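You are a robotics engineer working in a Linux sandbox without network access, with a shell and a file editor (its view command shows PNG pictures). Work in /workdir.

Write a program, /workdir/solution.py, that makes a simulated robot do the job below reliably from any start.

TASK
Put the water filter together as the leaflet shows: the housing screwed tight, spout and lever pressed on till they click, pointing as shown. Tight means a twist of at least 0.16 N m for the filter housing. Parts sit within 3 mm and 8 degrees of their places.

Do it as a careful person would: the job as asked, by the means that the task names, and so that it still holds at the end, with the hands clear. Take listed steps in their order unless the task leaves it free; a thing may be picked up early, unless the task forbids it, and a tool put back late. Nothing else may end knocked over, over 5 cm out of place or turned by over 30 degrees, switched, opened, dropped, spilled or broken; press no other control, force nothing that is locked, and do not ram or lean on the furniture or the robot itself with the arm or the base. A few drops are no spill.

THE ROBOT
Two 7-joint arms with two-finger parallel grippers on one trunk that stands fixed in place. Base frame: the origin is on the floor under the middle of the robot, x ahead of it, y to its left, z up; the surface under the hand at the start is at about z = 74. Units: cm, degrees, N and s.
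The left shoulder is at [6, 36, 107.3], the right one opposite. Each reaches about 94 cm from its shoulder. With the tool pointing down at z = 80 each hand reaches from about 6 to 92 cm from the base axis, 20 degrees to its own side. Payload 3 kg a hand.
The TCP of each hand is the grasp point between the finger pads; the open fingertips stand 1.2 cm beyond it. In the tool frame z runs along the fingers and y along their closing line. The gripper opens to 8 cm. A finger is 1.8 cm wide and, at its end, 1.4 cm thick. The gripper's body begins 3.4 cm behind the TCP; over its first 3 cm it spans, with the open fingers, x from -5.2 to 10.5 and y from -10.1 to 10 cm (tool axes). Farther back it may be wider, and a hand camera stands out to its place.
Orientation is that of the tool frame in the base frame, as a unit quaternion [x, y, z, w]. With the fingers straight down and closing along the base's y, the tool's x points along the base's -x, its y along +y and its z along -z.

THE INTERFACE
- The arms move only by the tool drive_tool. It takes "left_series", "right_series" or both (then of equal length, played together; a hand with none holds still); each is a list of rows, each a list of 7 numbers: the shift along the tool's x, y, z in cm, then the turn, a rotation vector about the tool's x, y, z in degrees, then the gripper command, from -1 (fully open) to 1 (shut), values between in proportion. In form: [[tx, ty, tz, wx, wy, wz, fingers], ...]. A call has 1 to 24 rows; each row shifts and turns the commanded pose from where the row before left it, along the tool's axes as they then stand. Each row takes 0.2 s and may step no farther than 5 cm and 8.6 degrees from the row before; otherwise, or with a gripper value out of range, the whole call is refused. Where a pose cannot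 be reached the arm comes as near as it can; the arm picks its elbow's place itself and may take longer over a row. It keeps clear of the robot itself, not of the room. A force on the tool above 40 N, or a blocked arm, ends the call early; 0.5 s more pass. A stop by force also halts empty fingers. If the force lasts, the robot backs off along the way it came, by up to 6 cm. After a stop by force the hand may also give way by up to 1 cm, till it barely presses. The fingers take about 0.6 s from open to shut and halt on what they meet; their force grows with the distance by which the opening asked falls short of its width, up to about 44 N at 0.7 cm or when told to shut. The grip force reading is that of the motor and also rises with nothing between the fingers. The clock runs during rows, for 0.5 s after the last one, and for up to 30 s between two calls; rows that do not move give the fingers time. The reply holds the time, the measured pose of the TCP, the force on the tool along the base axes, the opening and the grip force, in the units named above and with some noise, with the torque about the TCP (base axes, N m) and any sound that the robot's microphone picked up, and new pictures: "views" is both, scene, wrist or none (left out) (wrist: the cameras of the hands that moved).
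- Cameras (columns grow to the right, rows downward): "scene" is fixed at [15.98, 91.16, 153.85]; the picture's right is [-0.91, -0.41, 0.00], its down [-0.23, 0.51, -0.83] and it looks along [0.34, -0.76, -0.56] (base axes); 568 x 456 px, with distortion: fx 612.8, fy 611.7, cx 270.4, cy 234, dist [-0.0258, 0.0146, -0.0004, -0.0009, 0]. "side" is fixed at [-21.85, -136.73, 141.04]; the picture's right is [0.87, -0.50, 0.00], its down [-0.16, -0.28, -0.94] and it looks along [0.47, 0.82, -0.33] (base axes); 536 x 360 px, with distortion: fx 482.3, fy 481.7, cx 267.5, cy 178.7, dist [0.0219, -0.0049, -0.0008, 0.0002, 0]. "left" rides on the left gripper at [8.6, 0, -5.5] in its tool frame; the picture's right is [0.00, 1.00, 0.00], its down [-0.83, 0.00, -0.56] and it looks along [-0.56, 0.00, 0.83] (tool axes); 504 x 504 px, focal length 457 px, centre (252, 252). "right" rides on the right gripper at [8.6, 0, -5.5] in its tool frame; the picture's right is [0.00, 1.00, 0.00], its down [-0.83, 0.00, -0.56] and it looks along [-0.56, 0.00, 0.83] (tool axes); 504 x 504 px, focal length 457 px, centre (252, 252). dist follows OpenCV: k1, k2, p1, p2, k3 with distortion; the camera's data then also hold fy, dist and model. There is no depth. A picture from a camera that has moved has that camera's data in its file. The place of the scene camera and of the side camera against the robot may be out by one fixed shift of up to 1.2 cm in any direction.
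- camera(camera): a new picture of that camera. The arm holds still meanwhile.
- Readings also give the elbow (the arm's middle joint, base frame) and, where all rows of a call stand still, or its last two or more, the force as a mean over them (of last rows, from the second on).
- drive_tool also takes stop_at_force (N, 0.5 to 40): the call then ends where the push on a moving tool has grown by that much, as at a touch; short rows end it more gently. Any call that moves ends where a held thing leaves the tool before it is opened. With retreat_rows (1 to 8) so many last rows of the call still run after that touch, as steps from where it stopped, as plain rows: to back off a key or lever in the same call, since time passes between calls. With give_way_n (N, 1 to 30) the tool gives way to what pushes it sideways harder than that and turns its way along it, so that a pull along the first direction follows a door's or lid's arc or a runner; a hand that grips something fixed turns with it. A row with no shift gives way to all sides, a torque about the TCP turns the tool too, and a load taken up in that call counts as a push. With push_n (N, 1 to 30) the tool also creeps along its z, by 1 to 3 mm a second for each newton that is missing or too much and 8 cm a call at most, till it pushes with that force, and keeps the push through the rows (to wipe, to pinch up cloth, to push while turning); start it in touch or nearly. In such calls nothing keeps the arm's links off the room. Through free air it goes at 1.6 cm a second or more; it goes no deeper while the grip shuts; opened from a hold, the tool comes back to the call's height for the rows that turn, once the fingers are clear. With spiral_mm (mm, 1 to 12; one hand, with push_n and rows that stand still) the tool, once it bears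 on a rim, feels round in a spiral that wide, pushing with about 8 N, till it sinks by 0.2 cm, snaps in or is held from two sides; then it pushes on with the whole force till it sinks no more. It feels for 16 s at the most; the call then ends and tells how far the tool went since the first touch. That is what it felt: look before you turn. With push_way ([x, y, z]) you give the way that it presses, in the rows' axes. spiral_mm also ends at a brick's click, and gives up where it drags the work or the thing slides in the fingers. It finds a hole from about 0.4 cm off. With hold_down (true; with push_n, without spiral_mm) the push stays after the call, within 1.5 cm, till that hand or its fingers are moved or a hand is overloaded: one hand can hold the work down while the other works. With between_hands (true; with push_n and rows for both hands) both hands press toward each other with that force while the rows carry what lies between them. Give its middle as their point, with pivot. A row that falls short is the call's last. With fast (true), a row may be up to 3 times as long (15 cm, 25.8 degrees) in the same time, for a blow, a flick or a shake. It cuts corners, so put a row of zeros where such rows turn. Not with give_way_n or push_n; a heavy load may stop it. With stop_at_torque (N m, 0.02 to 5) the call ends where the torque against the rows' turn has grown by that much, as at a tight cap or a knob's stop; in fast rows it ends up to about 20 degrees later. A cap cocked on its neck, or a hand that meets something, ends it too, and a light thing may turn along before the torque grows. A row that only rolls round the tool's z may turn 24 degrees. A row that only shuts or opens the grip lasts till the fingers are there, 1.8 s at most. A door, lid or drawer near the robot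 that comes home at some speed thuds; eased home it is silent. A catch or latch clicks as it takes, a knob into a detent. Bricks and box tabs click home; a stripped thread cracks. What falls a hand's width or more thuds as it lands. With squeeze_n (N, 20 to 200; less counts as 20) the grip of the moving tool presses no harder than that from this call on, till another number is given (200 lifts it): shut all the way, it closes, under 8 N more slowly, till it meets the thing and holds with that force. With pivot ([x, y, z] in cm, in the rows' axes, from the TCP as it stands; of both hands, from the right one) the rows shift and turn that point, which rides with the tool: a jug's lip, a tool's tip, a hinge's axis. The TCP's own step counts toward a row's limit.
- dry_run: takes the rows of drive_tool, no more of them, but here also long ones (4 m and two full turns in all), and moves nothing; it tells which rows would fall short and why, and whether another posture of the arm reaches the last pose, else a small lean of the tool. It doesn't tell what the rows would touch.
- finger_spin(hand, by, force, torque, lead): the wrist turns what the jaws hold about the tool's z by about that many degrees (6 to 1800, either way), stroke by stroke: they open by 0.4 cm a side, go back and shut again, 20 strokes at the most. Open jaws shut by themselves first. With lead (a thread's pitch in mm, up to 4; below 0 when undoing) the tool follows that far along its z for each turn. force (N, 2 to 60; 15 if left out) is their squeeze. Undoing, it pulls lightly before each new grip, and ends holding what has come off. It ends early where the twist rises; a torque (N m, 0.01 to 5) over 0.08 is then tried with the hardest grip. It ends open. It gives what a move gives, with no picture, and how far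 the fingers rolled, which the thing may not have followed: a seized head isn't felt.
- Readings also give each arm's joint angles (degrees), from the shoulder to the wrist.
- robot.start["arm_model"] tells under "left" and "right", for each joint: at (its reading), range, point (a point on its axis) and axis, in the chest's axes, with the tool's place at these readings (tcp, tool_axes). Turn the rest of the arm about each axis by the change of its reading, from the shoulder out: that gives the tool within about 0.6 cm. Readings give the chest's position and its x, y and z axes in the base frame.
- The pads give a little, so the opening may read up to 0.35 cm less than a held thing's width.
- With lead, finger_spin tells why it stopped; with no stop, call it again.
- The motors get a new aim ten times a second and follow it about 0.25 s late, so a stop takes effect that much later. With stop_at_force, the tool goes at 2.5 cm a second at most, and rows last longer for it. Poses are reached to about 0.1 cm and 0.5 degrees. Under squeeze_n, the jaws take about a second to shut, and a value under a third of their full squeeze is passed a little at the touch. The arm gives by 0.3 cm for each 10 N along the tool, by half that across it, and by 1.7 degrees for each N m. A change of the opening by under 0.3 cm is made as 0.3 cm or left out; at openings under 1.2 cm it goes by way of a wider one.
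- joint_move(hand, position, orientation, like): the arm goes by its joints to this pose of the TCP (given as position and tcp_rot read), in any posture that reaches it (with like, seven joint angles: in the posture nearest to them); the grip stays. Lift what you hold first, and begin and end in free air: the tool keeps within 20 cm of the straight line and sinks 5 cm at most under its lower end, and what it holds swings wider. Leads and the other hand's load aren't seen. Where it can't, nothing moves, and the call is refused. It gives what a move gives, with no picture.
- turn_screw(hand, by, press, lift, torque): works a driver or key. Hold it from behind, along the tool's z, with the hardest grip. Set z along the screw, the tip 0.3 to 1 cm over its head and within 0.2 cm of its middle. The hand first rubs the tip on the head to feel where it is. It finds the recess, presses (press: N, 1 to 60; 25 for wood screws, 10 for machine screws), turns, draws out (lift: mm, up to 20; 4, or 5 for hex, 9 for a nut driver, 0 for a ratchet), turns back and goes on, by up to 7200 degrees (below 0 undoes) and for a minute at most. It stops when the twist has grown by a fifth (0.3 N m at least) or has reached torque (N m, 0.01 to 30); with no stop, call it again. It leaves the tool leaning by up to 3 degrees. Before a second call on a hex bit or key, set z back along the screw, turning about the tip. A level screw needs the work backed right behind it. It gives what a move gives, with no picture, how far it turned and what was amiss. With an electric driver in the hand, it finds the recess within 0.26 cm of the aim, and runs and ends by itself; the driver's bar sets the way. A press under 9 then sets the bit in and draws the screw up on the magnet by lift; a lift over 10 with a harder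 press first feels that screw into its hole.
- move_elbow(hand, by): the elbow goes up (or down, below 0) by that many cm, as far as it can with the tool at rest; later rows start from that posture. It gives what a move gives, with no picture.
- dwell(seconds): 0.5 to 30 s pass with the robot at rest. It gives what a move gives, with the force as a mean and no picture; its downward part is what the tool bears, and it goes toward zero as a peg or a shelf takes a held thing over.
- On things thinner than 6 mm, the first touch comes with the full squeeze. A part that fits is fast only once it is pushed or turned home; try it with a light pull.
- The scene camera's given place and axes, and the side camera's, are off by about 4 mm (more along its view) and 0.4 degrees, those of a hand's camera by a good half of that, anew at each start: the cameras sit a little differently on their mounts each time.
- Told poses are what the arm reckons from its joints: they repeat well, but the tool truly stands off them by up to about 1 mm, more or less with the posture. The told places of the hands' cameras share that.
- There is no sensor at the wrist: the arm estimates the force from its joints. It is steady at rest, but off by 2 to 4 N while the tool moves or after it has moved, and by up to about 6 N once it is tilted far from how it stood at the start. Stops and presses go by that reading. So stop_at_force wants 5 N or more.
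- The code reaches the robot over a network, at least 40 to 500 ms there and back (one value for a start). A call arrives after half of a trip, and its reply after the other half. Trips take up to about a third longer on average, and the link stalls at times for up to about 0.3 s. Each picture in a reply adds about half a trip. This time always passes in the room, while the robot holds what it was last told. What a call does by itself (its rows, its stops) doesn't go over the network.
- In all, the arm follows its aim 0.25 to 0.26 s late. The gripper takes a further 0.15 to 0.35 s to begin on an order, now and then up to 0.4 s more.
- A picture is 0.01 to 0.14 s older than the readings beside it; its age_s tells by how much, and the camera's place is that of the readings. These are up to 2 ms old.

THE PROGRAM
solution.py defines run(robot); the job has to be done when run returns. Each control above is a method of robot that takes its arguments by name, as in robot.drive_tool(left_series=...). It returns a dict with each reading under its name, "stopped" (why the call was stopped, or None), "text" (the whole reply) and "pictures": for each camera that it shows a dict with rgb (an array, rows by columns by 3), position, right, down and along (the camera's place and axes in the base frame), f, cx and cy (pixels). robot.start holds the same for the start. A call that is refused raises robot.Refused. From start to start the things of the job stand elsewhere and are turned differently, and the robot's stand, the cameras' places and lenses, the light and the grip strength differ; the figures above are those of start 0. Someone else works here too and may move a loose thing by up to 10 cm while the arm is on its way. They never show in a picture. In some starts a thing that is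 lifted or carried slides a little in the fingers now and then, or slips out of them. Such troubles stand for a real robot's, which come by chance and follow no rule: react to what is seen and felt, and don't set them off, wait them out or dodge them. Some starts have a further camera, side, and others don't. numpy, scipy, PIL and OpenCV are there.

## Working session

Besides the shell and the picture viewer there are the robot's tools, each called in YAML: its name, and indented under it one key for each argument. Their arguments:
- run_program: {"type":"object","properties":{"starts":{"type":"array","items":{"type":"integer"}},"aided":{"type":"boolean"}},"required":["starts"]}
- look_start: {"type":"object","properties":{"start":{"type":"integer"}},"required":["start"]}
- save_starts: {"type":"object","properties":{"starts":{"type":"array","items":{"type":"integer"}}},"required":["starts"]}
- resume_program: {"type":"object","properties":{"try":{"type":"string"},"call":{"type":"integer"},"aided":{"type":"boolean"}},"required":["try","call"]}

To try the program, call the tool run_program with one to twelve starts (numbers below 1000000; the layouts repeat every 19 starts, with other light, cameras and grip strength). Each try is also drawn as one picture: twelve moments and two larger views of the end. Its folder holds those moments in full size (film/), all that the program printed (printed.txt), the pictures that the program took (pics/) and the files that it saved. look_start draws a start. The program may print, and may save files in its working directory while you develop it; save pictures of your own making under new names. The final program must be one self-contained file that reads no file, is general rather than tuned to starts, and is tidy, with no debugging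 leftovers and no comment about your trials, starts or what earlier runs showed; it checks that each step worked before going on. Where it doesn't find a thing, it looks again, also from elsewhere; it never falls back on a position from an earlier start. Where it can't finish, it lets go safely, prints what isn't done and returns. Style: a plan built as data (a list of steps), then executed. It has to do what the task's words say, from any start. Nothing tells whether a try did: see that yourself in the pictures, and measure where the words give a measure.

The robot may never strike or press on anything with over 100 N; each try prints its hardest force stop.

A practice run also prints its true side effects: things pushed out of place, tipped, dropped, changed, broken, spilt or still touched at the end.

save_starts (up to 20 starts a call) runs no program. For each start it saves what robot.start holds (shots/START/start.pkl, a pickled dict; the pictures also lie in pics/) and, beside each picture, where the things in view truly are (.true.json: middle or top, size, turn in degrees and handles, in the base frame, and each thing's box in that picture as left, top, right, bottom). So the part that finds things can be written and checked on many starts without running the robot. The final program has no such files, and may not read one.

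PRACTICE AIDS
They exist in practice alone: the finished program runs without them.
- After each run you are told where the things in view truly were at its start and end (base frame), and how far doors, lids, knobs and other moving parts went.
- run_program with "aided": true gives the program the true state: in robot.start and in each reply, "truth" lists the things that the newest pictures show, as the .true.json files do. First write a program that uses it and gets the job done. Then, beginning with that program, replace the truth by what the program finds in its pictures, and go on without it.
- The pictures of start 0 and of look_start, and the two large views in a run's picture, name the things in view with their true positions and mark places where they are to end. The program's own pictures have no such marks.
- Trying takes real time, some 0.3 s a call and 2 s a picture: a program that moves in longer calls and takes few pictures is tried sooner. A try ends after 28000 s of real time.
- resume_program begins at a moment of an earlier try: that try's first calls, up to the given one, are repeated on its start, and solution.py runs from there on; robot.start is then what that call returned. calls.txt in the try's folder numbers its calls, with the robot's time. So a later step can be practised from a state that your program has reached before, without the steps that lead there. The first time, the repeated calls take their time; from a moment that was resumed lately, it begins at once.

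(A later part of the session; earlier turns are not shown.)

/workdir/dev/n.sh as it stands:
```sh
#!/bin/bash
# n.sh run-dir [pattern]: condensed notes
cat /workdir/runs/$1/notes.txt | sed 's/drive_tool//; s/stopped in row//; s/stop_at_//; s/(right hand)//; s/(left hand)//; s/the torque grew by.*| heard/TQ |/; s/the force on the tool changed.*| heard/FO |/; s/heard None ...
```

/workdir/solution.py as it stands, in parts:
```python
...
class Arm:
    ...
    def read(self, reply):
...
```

```bash
cd /workdir/dev; for s in 1004 1015 1016; do echo == $s; ./n.sh 057_start$s 'note spout|load spout|SET|TAKE|TROUBLE|MOVED|SLID|POINT|seen|down|LOWER|snap' 150 | tail -n +5 | head -62 ; done
```

```text
== 1004
 30   57.7   SLID spout [-5.05 -1.41 12.1 ] tilt 100 z 75.4 w 0.0
 30   57.7 TROUBLE in seat a part slipped out of the right hand
 37   70.6   note spout [ 56.42 -19.14  75.35] h-146.8 l101.2 ERR [ 0.12  0.16 -0.05] Y -148.0 tilt 100 sup 0.65 score 1.39
 37   70.6 TAKE spout right tilt 70 worth 0.3
 46   91.6   note spout [ 56.26 -19.13  75.36] h-147.9 l100.9 ERR [-0.04  0.17 -0.04] Y -148.0 tilt 100 sup 0.62 score 1.21
 51  106.9   load spout [ 56.12 -19.08  77.62] h-148.0 l100.9 ERR [-0.18  0.22  0.02] Y -148.0 tilt 100 sup 0.90 w 0.85 inhand [-6.61  0.04  3.47]
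 51  106.9 SET_DOWN
 54  121.1   load spout [58.99 14.24 87.89] h38.1 l3.1 ERR [ 0.09 -0.06 -0.51] Y 43.0 tilt 1 sup 1.20 w 0.85 inhand [-6.57 -0.35  3.5 ]
 57  125.1   load spout [58.85 14.44 85.06] h39.2 l0.8 ERR [ 0.05 -0.06 -0.44] Y 44.0 tilt 3 sup 1.23 w 0.85 inhand [-6.57 -0.42  3.49]
 57  125.1 LOWER 0.0 bias 0
 60  131.2   down False base [58.6, 7.8] 99.0 spout [ 6.5 -0.4 10.6] y-55 t3
 62  132.1   load spout [58.93 14.37 85.01] h39.2 l0.1 ERR [ 0.13 -0.03 -0.49] Y 44.0 tilt 3 sup 1.24 w 0.85 inhand [-6.58 -0.43  3.48]
 64  133.9   load spout [58.82 14.39 85.12] h39.2 l0.3 ERR [ 0.12 -0.11 -0.48] Y 44.0 tilt 4 sup 1.22 w 0.85 inhand [-6.59 -0.45  3.46]
 64  133.9 LOWER 0.13 bias 0
 67  139.8   down False base [58.6, 7.8] 99.0 spout [ 6.7 -0.4 10.6] y-55 t4
 69  140.7   load spout [58.83 14.49 85.04] h39.3 l0.6 ERR [ 0.13 -0.11 -0.46] Y 44.0 tilt 4 sup 1.23 w 0.85 inhand [-6.58 -0.44  3.46]
 71  142.4   load spout [58.84 14.48 85.09] h39.2 l0.1 ERR [ 0.14 -0.02 -0.51] Y 44.0 tilt 4 sup 1.25 w 0.85 inhand [-6.59 -0.44  3.46]
 73  144.3   load spout [58.93 14.34 85.08] h38.8 l0.4 ERR [ 0.13 -0.06 -0.52] Y 44.0 tilt 4 sup 1.24 w 0.85 inhand [-6.6  -0.47  3.43]
 73  144.3 LOWER -0.13 bias 0
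 76  150.2   down False base [58.6, 7.8] 99.0 spout [ 6.4 -0.4 10.6] y-55 t4
 78  151.2   load spout [58.9  14.23 85.01] h39.3 l0.0 ERR [ 0.1  -0.07 -0.49] Y 44.0 tilt 4 sup 1.25 w 0.85 inhand [-6.6  -0.47  3.43]
 80  153.0   load spout [58.87 14.35 85.14] h38.7 l0.1 ERR [ 0.07 -0.05 -0.56] Y 44.0 tilt 4 sup 1.24 w 0.85 inhand [-6.59 -0.46  3.44]
 80  153.0 LOWER 0.26 bias 0
 83  159.1   down False base [58.6, 7.8] 99.0 spout [ 6.7 -0.4 10.6] y-55 t4
 85  160.1   load spout [58.78 14.65 85.  ] h38.9 l0.2 ERR [ 0.08 -0.05 -0.5 ] Y 44.0 tilt 4 sup 1.23 w 0.85 inhand [-6.6  -0.47  3.42]
 87  161.9   load spout [58.86 14.43 85.15] h39.5 l0.1 ERR [ 0.16 -0.07 -0.55] Y 44.0 tilt 4 sup 1.25 w 0.85 inhand [-6.59 -0.46  3.44]
 87  161.9 LOWER -0.26 bias 0
 90  168.2   down False base [58.6, 7.8] 99.0 spout [ 6.3 -0.5 10.6] y-55 t4
 92  169.2   load spout [59.   14.14 85.05] h39.2 l0.1 ERR [ 0.1  -0.06 -0.55] Y 44.0 tilt 4 sup 1.22 w 0.85 inhand [-6.6  -0.46  3.43]
 94  171.1   load spout [58.85 14.39 85.03] h39.1 l0.0 ERR [ 0.05 -0.01 -0.57] Y 44.0 tilt 4 sup 1.24 w 0.85 inhand [-6.59 -0.47  3.43]
 94  171.1 LOWER 0.39 bias 0
 97  177.1   down False base [58.6, 7.8] 99.0 spout [ 6.9 -0.3 10.6] y-55 t4
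 99  178.1   load spout [58.69 14.74 85.01] h39.3 l0.3 ERR [ 0.09 -0.06 -0.59] Y 44.0 tilt 4 sup 1.20 w 0.85 inhand [-6.6  -0.48  3.41]
101  180.0   load spout [58.83 14.38 85.16] h39.4 l0.3 ERR [ 0.13 -0.02 -0.54] Y 44.0 tilt 4 sup 1.25 w 0.85 inhand [-6.59 -0.46  3.43]
101  180.0 LOWER -0.39 bias 0
104  185.8   down False base [58.6, 7.8] 99.0 spout [ 6.1 -0.5 10.6] y-55 t5
105  186.8 TROUBLE in set_down the spout does not go down to its seat
106  188.1 SET_DOWN
108  191.3   load spout [58.92 14.48 89.37] h40.0 l1.6 ERR [ 0.12 -0.02 -0.53] Y 44.0 tilt 4 sup 1.24 w 0.85 inhand [-6.64 -0.25  3.44]
111  195.9   load spout [58.96 14.29 85.15] h39.3 l0.5 ERR [ 0.16 -0.01 -0.55] Y 44.0 tilt 3 sup 1.25 w 0.85 inhand [-6.65 -0.25  3.43]
113  197.8   load spout [58.9  14.37 85.04] h38.7 l0.3 ERR [ 0.1  -0.03 -0.56] Y 43.0 tilt 3 sup 1.25 w 0.85 inhand [-6.66 -0.24  3.43]
113  197.8 LOWER 0.0 bias 0
116  203.9   down True base [58.6, 7.8] 99.0 spout [ 6.5 -0.2  9.6] y-55 t2
116  203.9   note spout [58.86 14.37 82.97] h39.3 l0.0 ERR [ 0.06 -0.03 -2.63] Y 43.0 tilt 3 sup 0.61 score 0.24
119  208.2   SET at lean 0 base [58.6, 7.8] 99.0 spout [ 6.6 -0.2  9.2] y-55 t0
119  208.2 TAKE spout right tilt 0 worth 3.8
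129  219.6   note spout [58.89 14.47 82.98] h42.0 l0.1 ERR [ 0.19 -0.03 -0.22] Y 44.0 tilt 0 sup 0.50 score 1.05
134  228.9   load spout [58.96 14.43 85.23] h41.8 l0.5 ERR [ 0.16  0.03 -0.17] Y 43.0 tilt 0 sup 1.16 w 0.92 inhand [-0.05  0.09  8.7 ]
136  233.2   load spout [56.61 15.24 89.5 ] h99.1 l0.4 ERR [ 0.11  0.04 -0.2 ] Y 101.0 tilt 1 sup 1.14 w 0.92 inhand [-0.07  0.07  8.7 ]
139  237.9   load spout [56.67 15.21 85.09] h99.1 l0.2 ERR [ 0.07  0.11 -0.21] Y 101.0 tilt 1 sup 1.12 w 0.92 inhand [-0.07  0.07  8.7 ]
139  237.9 LOWER 0.0 bias 0
141  242.4   SLID spout [ 0.01  0.15 -0.21] tilt 0 z 83.4 w 0.92
141  242.4   down True base [58.6, 7.8] 99.0 spout [7.6 1.8 9.4] y1 t0
141  242.4 POINT_RIGHT
141  242.4   note spout [56.63 15.23 83.22] h98.8 l0.0 ERR [ 0.03  0.13 -2.08] Y 101.0 tilt 1 sup 0.51 score 0.79
149  250.1   note spout [56.6  15.23 83.11] h100.1 l0.2 ERR [ 0.1  -0.07 -0.09] Y 100.0 tilt 0 sup 0.58 score 1.01
149  250.1   seen True
153  261.2    *  {'force': 26} |  22 : FO | snap z 85.92 F [-2.0, -3.5, 1.2] T [0.37, -0.1, 0.11] w 0.9 j7 -48.1 base [58.6, 7.8] 99.0 spout [7.7 1.8 
154  262.1   note spout [56.66 15.23 82.97] h98.7 l0.0 ERR [ 0.16 -0.07 -0.23] Y 100.0 tilt 0 sup 0.58 score 1.01
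162  269.8   note spout [56.62 15.3  82.9 ] h99.2 l0.3 ERR [ 0.12  0.   -0.1 ] Y 100.0 tilt 0 sup 0.57 score 1.05
162  269.8   seen True
== 1015
 31   56.7   SLID spout [-6.52  0.76 12.67] tilt 93 z 74.8 w 0.0
 31   56.7 TROUBLE in seat a part slipped out of the left hand
 39   70.7   note spout [47.82 -7.68 74.75] h7.9 l94.9 ERR [ 0.22  0.22 -0.05] Y 9.0 tilt 93 sup 0.45 score 0.96
 53   93.3   note spout [47.78 -7.72 74.75] h7.9 l94.9 ERR [ 0.18  0.18 -0.05] Y 9.0 tilt 93 sup 0.69 score 1.41
 53   93.3 TROUBLE in put no hand can bring the spout to its seat
 53   93.3 TAKE spout right tilt 70 worth 0.5
 62  109.7   note spout [47.57 -7.96 74.77] h9.2 l93.4 ERR [-0.03 -0.06 -0.03] Y 9.0 tilt 93 sup 0.29 score 0.76
 68  123.3   load spout [47.27 -6.77 76.82] h9.6 l93.5 ERR [-0.33  1.03 -0.18] Y 9.0 tilt 94 sup 1.08 w 0.81 inhand [-7.66  0.16  3.97]
 68  123.3 SET_DOWN
 69  132.2   SLID spout [-0.05 -0.01  0.29] tilt 25 z 84.0 w 0.81
 71  134.8   load spout [43.51 14.22 87.81] h-137.9 l0.2 ERR [ 0.01  0.02 -0.59] Y -136.0 tilt 2 sup 1.16 w 0.81 inhand [-7.05  0.15  3.81]
 74  138.4   load spout [43.55 14.02 85.15] h-135.3 l0.4 ERR [ 0.05  0.02 -0.55] Y -134.0 tilt 2 sup 1.15 w 0.81 inhand [-7.01  0.16  3.85]
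 74  138.4 LOWER 0.0 bias 0
 77  144.2   down False base [50.4, 17.1] -176.0 spout [ 7.1  3.5 10.5] y42 t2
 79  145.0   load spout [43.44 14.09 84.95] h-136.4 l2.3 ERR [ 0.04 -0.01 -0.55] Y -134.0 tilt 2 sup 1.12 w 0.81 inhand [-7.02 -0.13  3.83]
 81  146.3   load spout [43.59 14.07 84.96] h-135.1 l2.0 ERR [ 0.09  0.07 -0.64] Y -134.0 tilt 2 sup 1.21 w 0.81 inhand [-7.04  0.11  3.79]
 83  147.8   load spout [43.62 14.1  85.01] h-135.8 l0.3 ERR [ 0.02  0.1  -0.69] Y -134.0 tilt 2 sup 1.18 w 0.81 inhand [-7.05  0.12  3.79]
 83  147.8 LOWER 0.13 bias 0
 86  153.5   down False base [50.4, 17.1] -176.0 spout [ 7.2  3.4 10.5] y42 t2
 88  154.3   load spout [43.35 14.08 84.78] h-135.9 l0.5 ERR [ 0.05  0.08 -0.62] Y -134.0 tilt 2 sup 1.18 w 0.81 inhand [-7.08  0.1   3.7 ]
 90  155.9   load spout [43.62 14.07 85.09] h-135.5 l0.2 ERR [ 0.02  0.07 -0.61] Y -134.0 tilt 2 sup 1.17 w 0.81 inhand [-7.05  0.1   3.73]
 92  157.4   load spout [43.61 13.99 85.01] h-135.7 l1.9 ERR [ 0.11 -0.01 -0.69] Y -134.0 tilt 2 sup 1.16 w 0.81 inhand [-7.19  0.11  3.53]
 94  159.0   load spout [43.48 14.02 85.06] h-136.3 l1.6 ERR [-0.02  0.02 -0.74] Y -134.0 tilt 3 sup 1.17 w 0.81 inhand [-7.26 -0.1   3.54]
 94  159.0 LOWER -0.13 bias 0
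 98  165.1   down True base [50.4, 17.1] -176.0 spout [ 7.   3.6 10.4] y42 t3
 98  165.1   note spout [43.57 14.12 82.97] h-135.6 l0.0 ERR [ 0.07  0.12 -2.83] Y -134.0 tilt 3 sup 0.61 score 0.24
101  169.2   SET at lean 0 base [50.4, 17.1] -176.0 spout [6.2 4.  9.2] y63 t0
101  169.2 TAKE spout right tilt 0 worth 5.8
111  182.8   note spout [43.89 13.73 82.95] h-123.2 l0.1 ERR [-0.51  0.13 -0.25] Y -113.0 tilt 0 sup 0.61 score 1.11
115  192.3   SLID spout [ 0.13  0.43 -0.18] tilt 0 z 85.4 w 0.9
116  192.3   load spout [43.88 13.69 85.23] h-122.8 l0.7 ERR [-0.42  0.09 -0.17] Y -113.0 tilt 0 sup 1.16 w 0.9 inhand [-0.07  0.07  8.7 ]
118  196.1   load spout [42.88 15.59 89.42] h-175.4 l0.2 ERR [-0.22  0.39 -0.18] Y -166.0 tilt 1 sup 1.17 w 0.9 inhand [-0.08  0.09  8.7 ]
121  200.2   load spout [42.83 15.61 85.09] h-175.8 l0.3 ERR [-0.17  0.41 -0.21] Y -166.0 tilt 1 sup 1.21 w 0.9 inhand [-0.08  0.1   8.7 ]
121  200.2 LOWER 0.0 bias 0
124  205.5   down True base [50.4, 17.1] -176.0 spout [7.6 2.2 9.4] y9 t0
124  205.5 POINT_RIGHT
124  205.5   note spout [42.86 15.62 83.22] h-175.9 l0.0 ERR [-0.14  0.42 -2.08] Y -166.0 tilt 1 sup 0.51 score 0.94
132  212.2   note spout [42.79 15.49 83.04] h-172.5 l0.1 ERR [-0.11  0.19 -0.16] Y -167.0 tilt 0 sup 0.67 score 1.09
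132  212.2   seen True
137  222.7    *  {'force': 26} |  17 : FO | snap z 85.93 F [-2.9, -2.1, 1.1] T [-0.15, -0.13, 0.09] w 0.9 j7 -128.9 base [50.4, 17.1] -176.0 spout [7.
138  223.5   note spout [42.81 15.62 82.97] h-175.9 l0.0 ERR [-0.09  0.32 -0.23] Y -167.0 tilt 0 sup 0.67 score 1.09
146  230.1   note spout [42.8  15.45 82.93] h-171.4 l0.2 ERR [-0.1   0.05 -0.07] Y -171.0 tilt 0 sup 0.63 score 1.04
146  230.1   seen True
== 1016
 32   62.7   SLID spout [-5.68 -8.73 11.66] tilt 93 z 74.8 w 0.0
 32   62.7 TROUBLE in seat a part slipped out of the left hand
 40   78.0   note spout [ 29.96 -17.04  74.78] h-27.2 l93.4 ERR [ 0.06  0.16 -0.02] Y -28.0 tilt 93 sup 0.40 score 0.89
 40   78.0 TAKE spout left tilt 90 worth 2.1
 50   96.7   note spout [ 30.05 -16.95  74.75] h-28.0 l93.5 ERR [ 0.15  0.25 -0.05] Y -28.0 tilt 93 sup 0.29 score 0.76
 54  109.2   SLID spout [-0.24  0.05 -0.08] tilt 93 z 77.0 w 0.83
 55  109.2   load spout [ 30.02 -16.98  76.93] h-28.1 l93.6 ERR [ 0.12  0.22 -0.07] Y -28.0 tilt 93 sup 0.97 w 0.83 inhand [6.94 0.02 0.83]
 55  109.2 SET_DOWN
 57  119.4   load spout [55.51 23.89 76.78] h-59.9 l93.4 ERR [-0.09 -0.01 -0.12] Y -60.0 tilt 93 sup 1.03 w 0.83 inhand [6.6  0.02 0.89]
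 59  124.0   note spout [55.83 24.11 74.78] h-60.0 l93.4 ERR [ 0.23  0.21 -2.12] Y -60.0 tilt 93 sup 0.22 score 0.45
 62  127.8   SET at lean 93 base [53.9, 7.4] 10.0 spout [ 4.9 17.1  0.8] y-70 t93
 62  127.8 TAKE spout left tilt 78 worth 2.4
 72  146.1   note spout [56.02 24.16 74.76] h-60.1 l93.2 ERR [ 0.12 -0.04 -0.04] Y -60.0 tilt 93 sup 0.26 score 0.65
 77  156.0   load spout [56.02 24.19 77.02] h-60.0 l92.1 ERR [0.12 0.09 0.02] Y -60.0 tilt 93 sup 1.17 w 0.83 inhand [-5.47  0.01  2.13]
 77  156.0 SET_DOWN
 78  161.8   SLID spout [-7.55  2.42  4.12] tilt 93 z 74.8 w 0.0
 78  161.8 TROUBLE in set_down a part slipped out of the left hand
 85  169.6   note spout [58.63 18.37 74.78] h165.3 l93.4 ERR [ 0.13 -0.03 -0.02] Y 168.0 tilt 93 sup 0.56 score 1.01
 85  169.6 TAKE spout right tilt 78 worth 0.4
 95  189.8   note spout [58.47 18.34 74.76] h168.9 l93.2 ERR [-0.03 -0.06 -0.04] Y 168.0 tilt 93 sup 0.59 score 1.28
100  200.0   load spout [58.5  18.32 76.93] h168.5 l92.5 ERR [0.   0.02 0.03] Y 169.0 tilt 93 sup 1.37 w 0.83 inhand [-6.82 -0.1   2.39]
100  200.0 SET_DOWN
103  212.3   load spout [61.34  8.57 87.38] h-10.5 l0.3 ERR [-0.06 -0.03 -0.02] Y -10.0 tilt 1 sup 1.00 w 0.83 inhand [-6.81 -0.12  2.37]
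103  212.3 TROUBLE in set_down the base is not where it was
110  224.2 SET_DOWN
113  238.3   load spout [61.75  9.25 87.39] h10.0 l1.7 ERR [-0.05 -0.25  0.09] Y 13.0 tilt 3 sup 1.16 w 0.81 inhand [-6.76 -0.12  2.2 ]
116  241.7   load spout [61.38  9.4  85.  ] h9.5 l0.7 ERR [-0.02 -0.2   0.  ] Y 12.0 tilt 1 sup 1.21 w 0.81 inhand [-6.8  -0.14  2.13]
118  243.1   load spout [61.42  9.59 85.13] h9.5 l0.5 ERR [-0.08 -0.21  0.03] Y 12.0 tilt 1 sup 1.25 w 0.81 inhand [-6.82 -0.11  2.11]
120  244.7   load spout [61.37  9.74 85.01] h9.9 l0.3 ERR [-0.03 -0.26  0.01] Y 13.0 tilt 1 sup 1.22 w 0.81 inhand [-6.82 -0.12  2.08]
120  244.7 LOWER 0.0 bias 0
123  249.4   down False base [53.9, 7.4] 10.0 spout [ 7.8  2.  10.4] y3 t1
125  250.2   load spout [61.34  9.59 85.42] h9.9 l0.1 ERR [ 0.04 -0.21  0.02] Y 13.0 tilt 1 sup 1.24 w 0.81 inhand [-6.84 -0.14  2.07]
127  251.6   load spout [61.42  9.67 85.07] h9.9 l0.2 ERR [ 0.02 -0.23 -0.03] Y 13.0 tilt 1 sup 1.22 w 0.81 inhand [-6.84 -0.13  2.07]
127  251.6 LOWER 0.13 bias 0
130  256.2   down False base [53.9, 7.4] 10.0 spout [ 7.8  2.1 10.5] y3 t1
132  257.0   load spout [61.33  9.76 85.41] h9.9 l0.3 ERR [ 0.03 -0.24 -0.09] Y 13.0 tilt 1 sup 1.23 w 0.81 inhand [-6.86 -0.13  2.04]
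134  258.5   load spout [61.25  9.73 85.05] h10.3 l0.3 ERR [-0.05 -0.17 -0.05] Y 13.0 tilt 1 sup 1.26 w 0.81 inhand [-6.87 -0.16  1.99]
136  260.0   load spout [61.34  9.76 85.02] h10.4 l0.3 ERR [-0.06 -0.24 -0.08] Y 13.0 tilt 1 sup 1.26 w 0.81 inhand [-6.88 -0.14  1.98]
138  261.4   load spout [61.56  9.63 85.13] h9.9 l0.5 ERR [-0.04 -0.17 -0.07] Y 13.0 tilt 2 sup 1.27 w 0.81 inhand [-6.88 -0.13  1.99]
138  261.4 LOWER -0.13 bias 0
141  266.3   down False base [53.9, 7.4] 10.0 spout [ 7.7  1.9 10.2] y2 t1
143  267.1   load spout [61.35  9.55 85.21] h10.2 l0.5 ERR [-0.05 -0.15 -0.09] Y 11.0 tilt 1 sup 1.25 w 0.81 inhand [-6.91 -0.09  1.95]
145  268.6   load spout [61.38  9.69 85.02] h10.2 l0.5 ERR [-0.02 -0.11 -0.08] Y 11.0 tilt 0 sup 1.29 w 0.81 inhand [-6.95 -0.08  1.89]
145  268.6 LOWER 0.26 bias 0
148  273.6   down False base [53.9, 7.4] 10.0 spout [ 7.9  2.3 10.5] y1 t1
150  274.4   load spout [61.29  9.89 85.29] h9.6 l0.7 ERR [-0.01 -0.21 -0.11] Y 11.0 tilt 1 sup 1.28 w 0.81 inhand [-6.94 -0.18  1.83]
152  275.9   load spout [61.3   9.87 85.1 ] h10.1 l0.3 ERR [-0.1  -0.13 -0.1 ] Y 11.0 tilt 1 sup 1.28 w 0.81 inhand [-6.95 -0.18  1.8 ]
154  277.3   load spout [61.41  9.67 85.06] h10.1 l0.4 ERR [-0.09 -0.23 -0.14] Y 11.0 tilt 1 sup 1.27 w 0.81 inhand [-6.97 -0.18  1.78]
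154  277.3 LOWER -0.26 bias 0
157  282.1   down False base [53.9, 7.4] 10.0 spout [ 7.8  1.9 10.5] y1 t1
159  282.9   load spout [61.4   9.48 85.27] h10.1 l0.9 ERR [ 0.   -0.12 -0.13] Y 11.0 tilt 1 sup 1.27 w 0.81 inhand [-6.99 -0.08  1.73]
161  284.3   load spout [61.38  9.45 85.1 ] h9.6 l0.7 ERR [-0.02 -0.15 -0.2 ] Y 11.0 tilt 1 sup 1.28 w 0.81 inhand [-7.   -0.09  1.7 ]
163  285.8   load spout [61.33  9.54 85.09] h9.1 l0.4 ERR [-0.07 -0.16 -0.11] Y 10.0 tilt 1 sup 1.25 w 0.81 inhand [-7.   -0.08  1.71]
163  285.8 LOWER 0.39 bias 0
166  290.7   down False base [53.9, 7.4] 10.0 spout [ 7.8  2.3 10.5] y0 t1
168  291.5   load spout [61.27  9.93 85.28] h9.2 l0.5 ERR [-0.03 -0.17 -0.12] Y 10.0 tilt 1 sup 1.28 w 0.81 inhand [-6.96 -0.18  1.68]
170  292.9   load spout [61.41  9.58 85.08] h9.7 l0.1 ERR [ 0.01 -0.22 -0.12] Y 11.0 tilt 1 sup 1.26 w 0.81 inhand [-6.96 -0.2   1.66]
170  292.9 LOWER -0.39 bias 0
173  297.6   down False base [53.9, 7.4] 10.0 spout [ 7.8  1.5 10.5] y1 t1
174  298.5 TROUBLE in set_down the spout does not go down to its seat
174  298.5 TROUBLE in do the spout does not go down to its seat
176  304.2   note spout [61.36  9.3  84.39] h9.8 l0.2 ERR [-0.04 -0.5  -0.81] Y 11.0 tilt 1 sup 0.58 score 0.55
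```

```bash
cd /workdir/dev && cat build.sh && ./build.sh final && wc /workdir/solution.py && awk 'length>120' /workdir/solution.py | wc -l && python -m pyflakes /workdir/solution.py; python -c "import ast;ast.parse(open('/workdir/solution.py').read())"; cp -r src src_058
```

```text
#!/bin/bash
# build.sh [final] | build.sh "drop,parts" "only,parts"
cd /workdir/dev; if [ "$1" = final ]; then cat src/*.py > ../solution.py; else cat src/*.py tail.py > ../solution.py
[ -n "$1" ] && echo "_DROP += '$1'.split(',')" >> ../solution.py
[ -n "$3" ] && echo "_TIP.update($3)" >> ../solution.py
[ -n "$2" ] && echo "PLAN[:] = [s for s in PLAN if s.part in '$2'.split(',')]" >> ../solution.py; fi
python -c "import ast;ast.parse(open('/workdir/solution.py').read())"; wc -l ../solution.py
1967 ../solution.py
 1967 11324 96559 /workdir/solution.py
0
python3.13: No module named pyflakes
```

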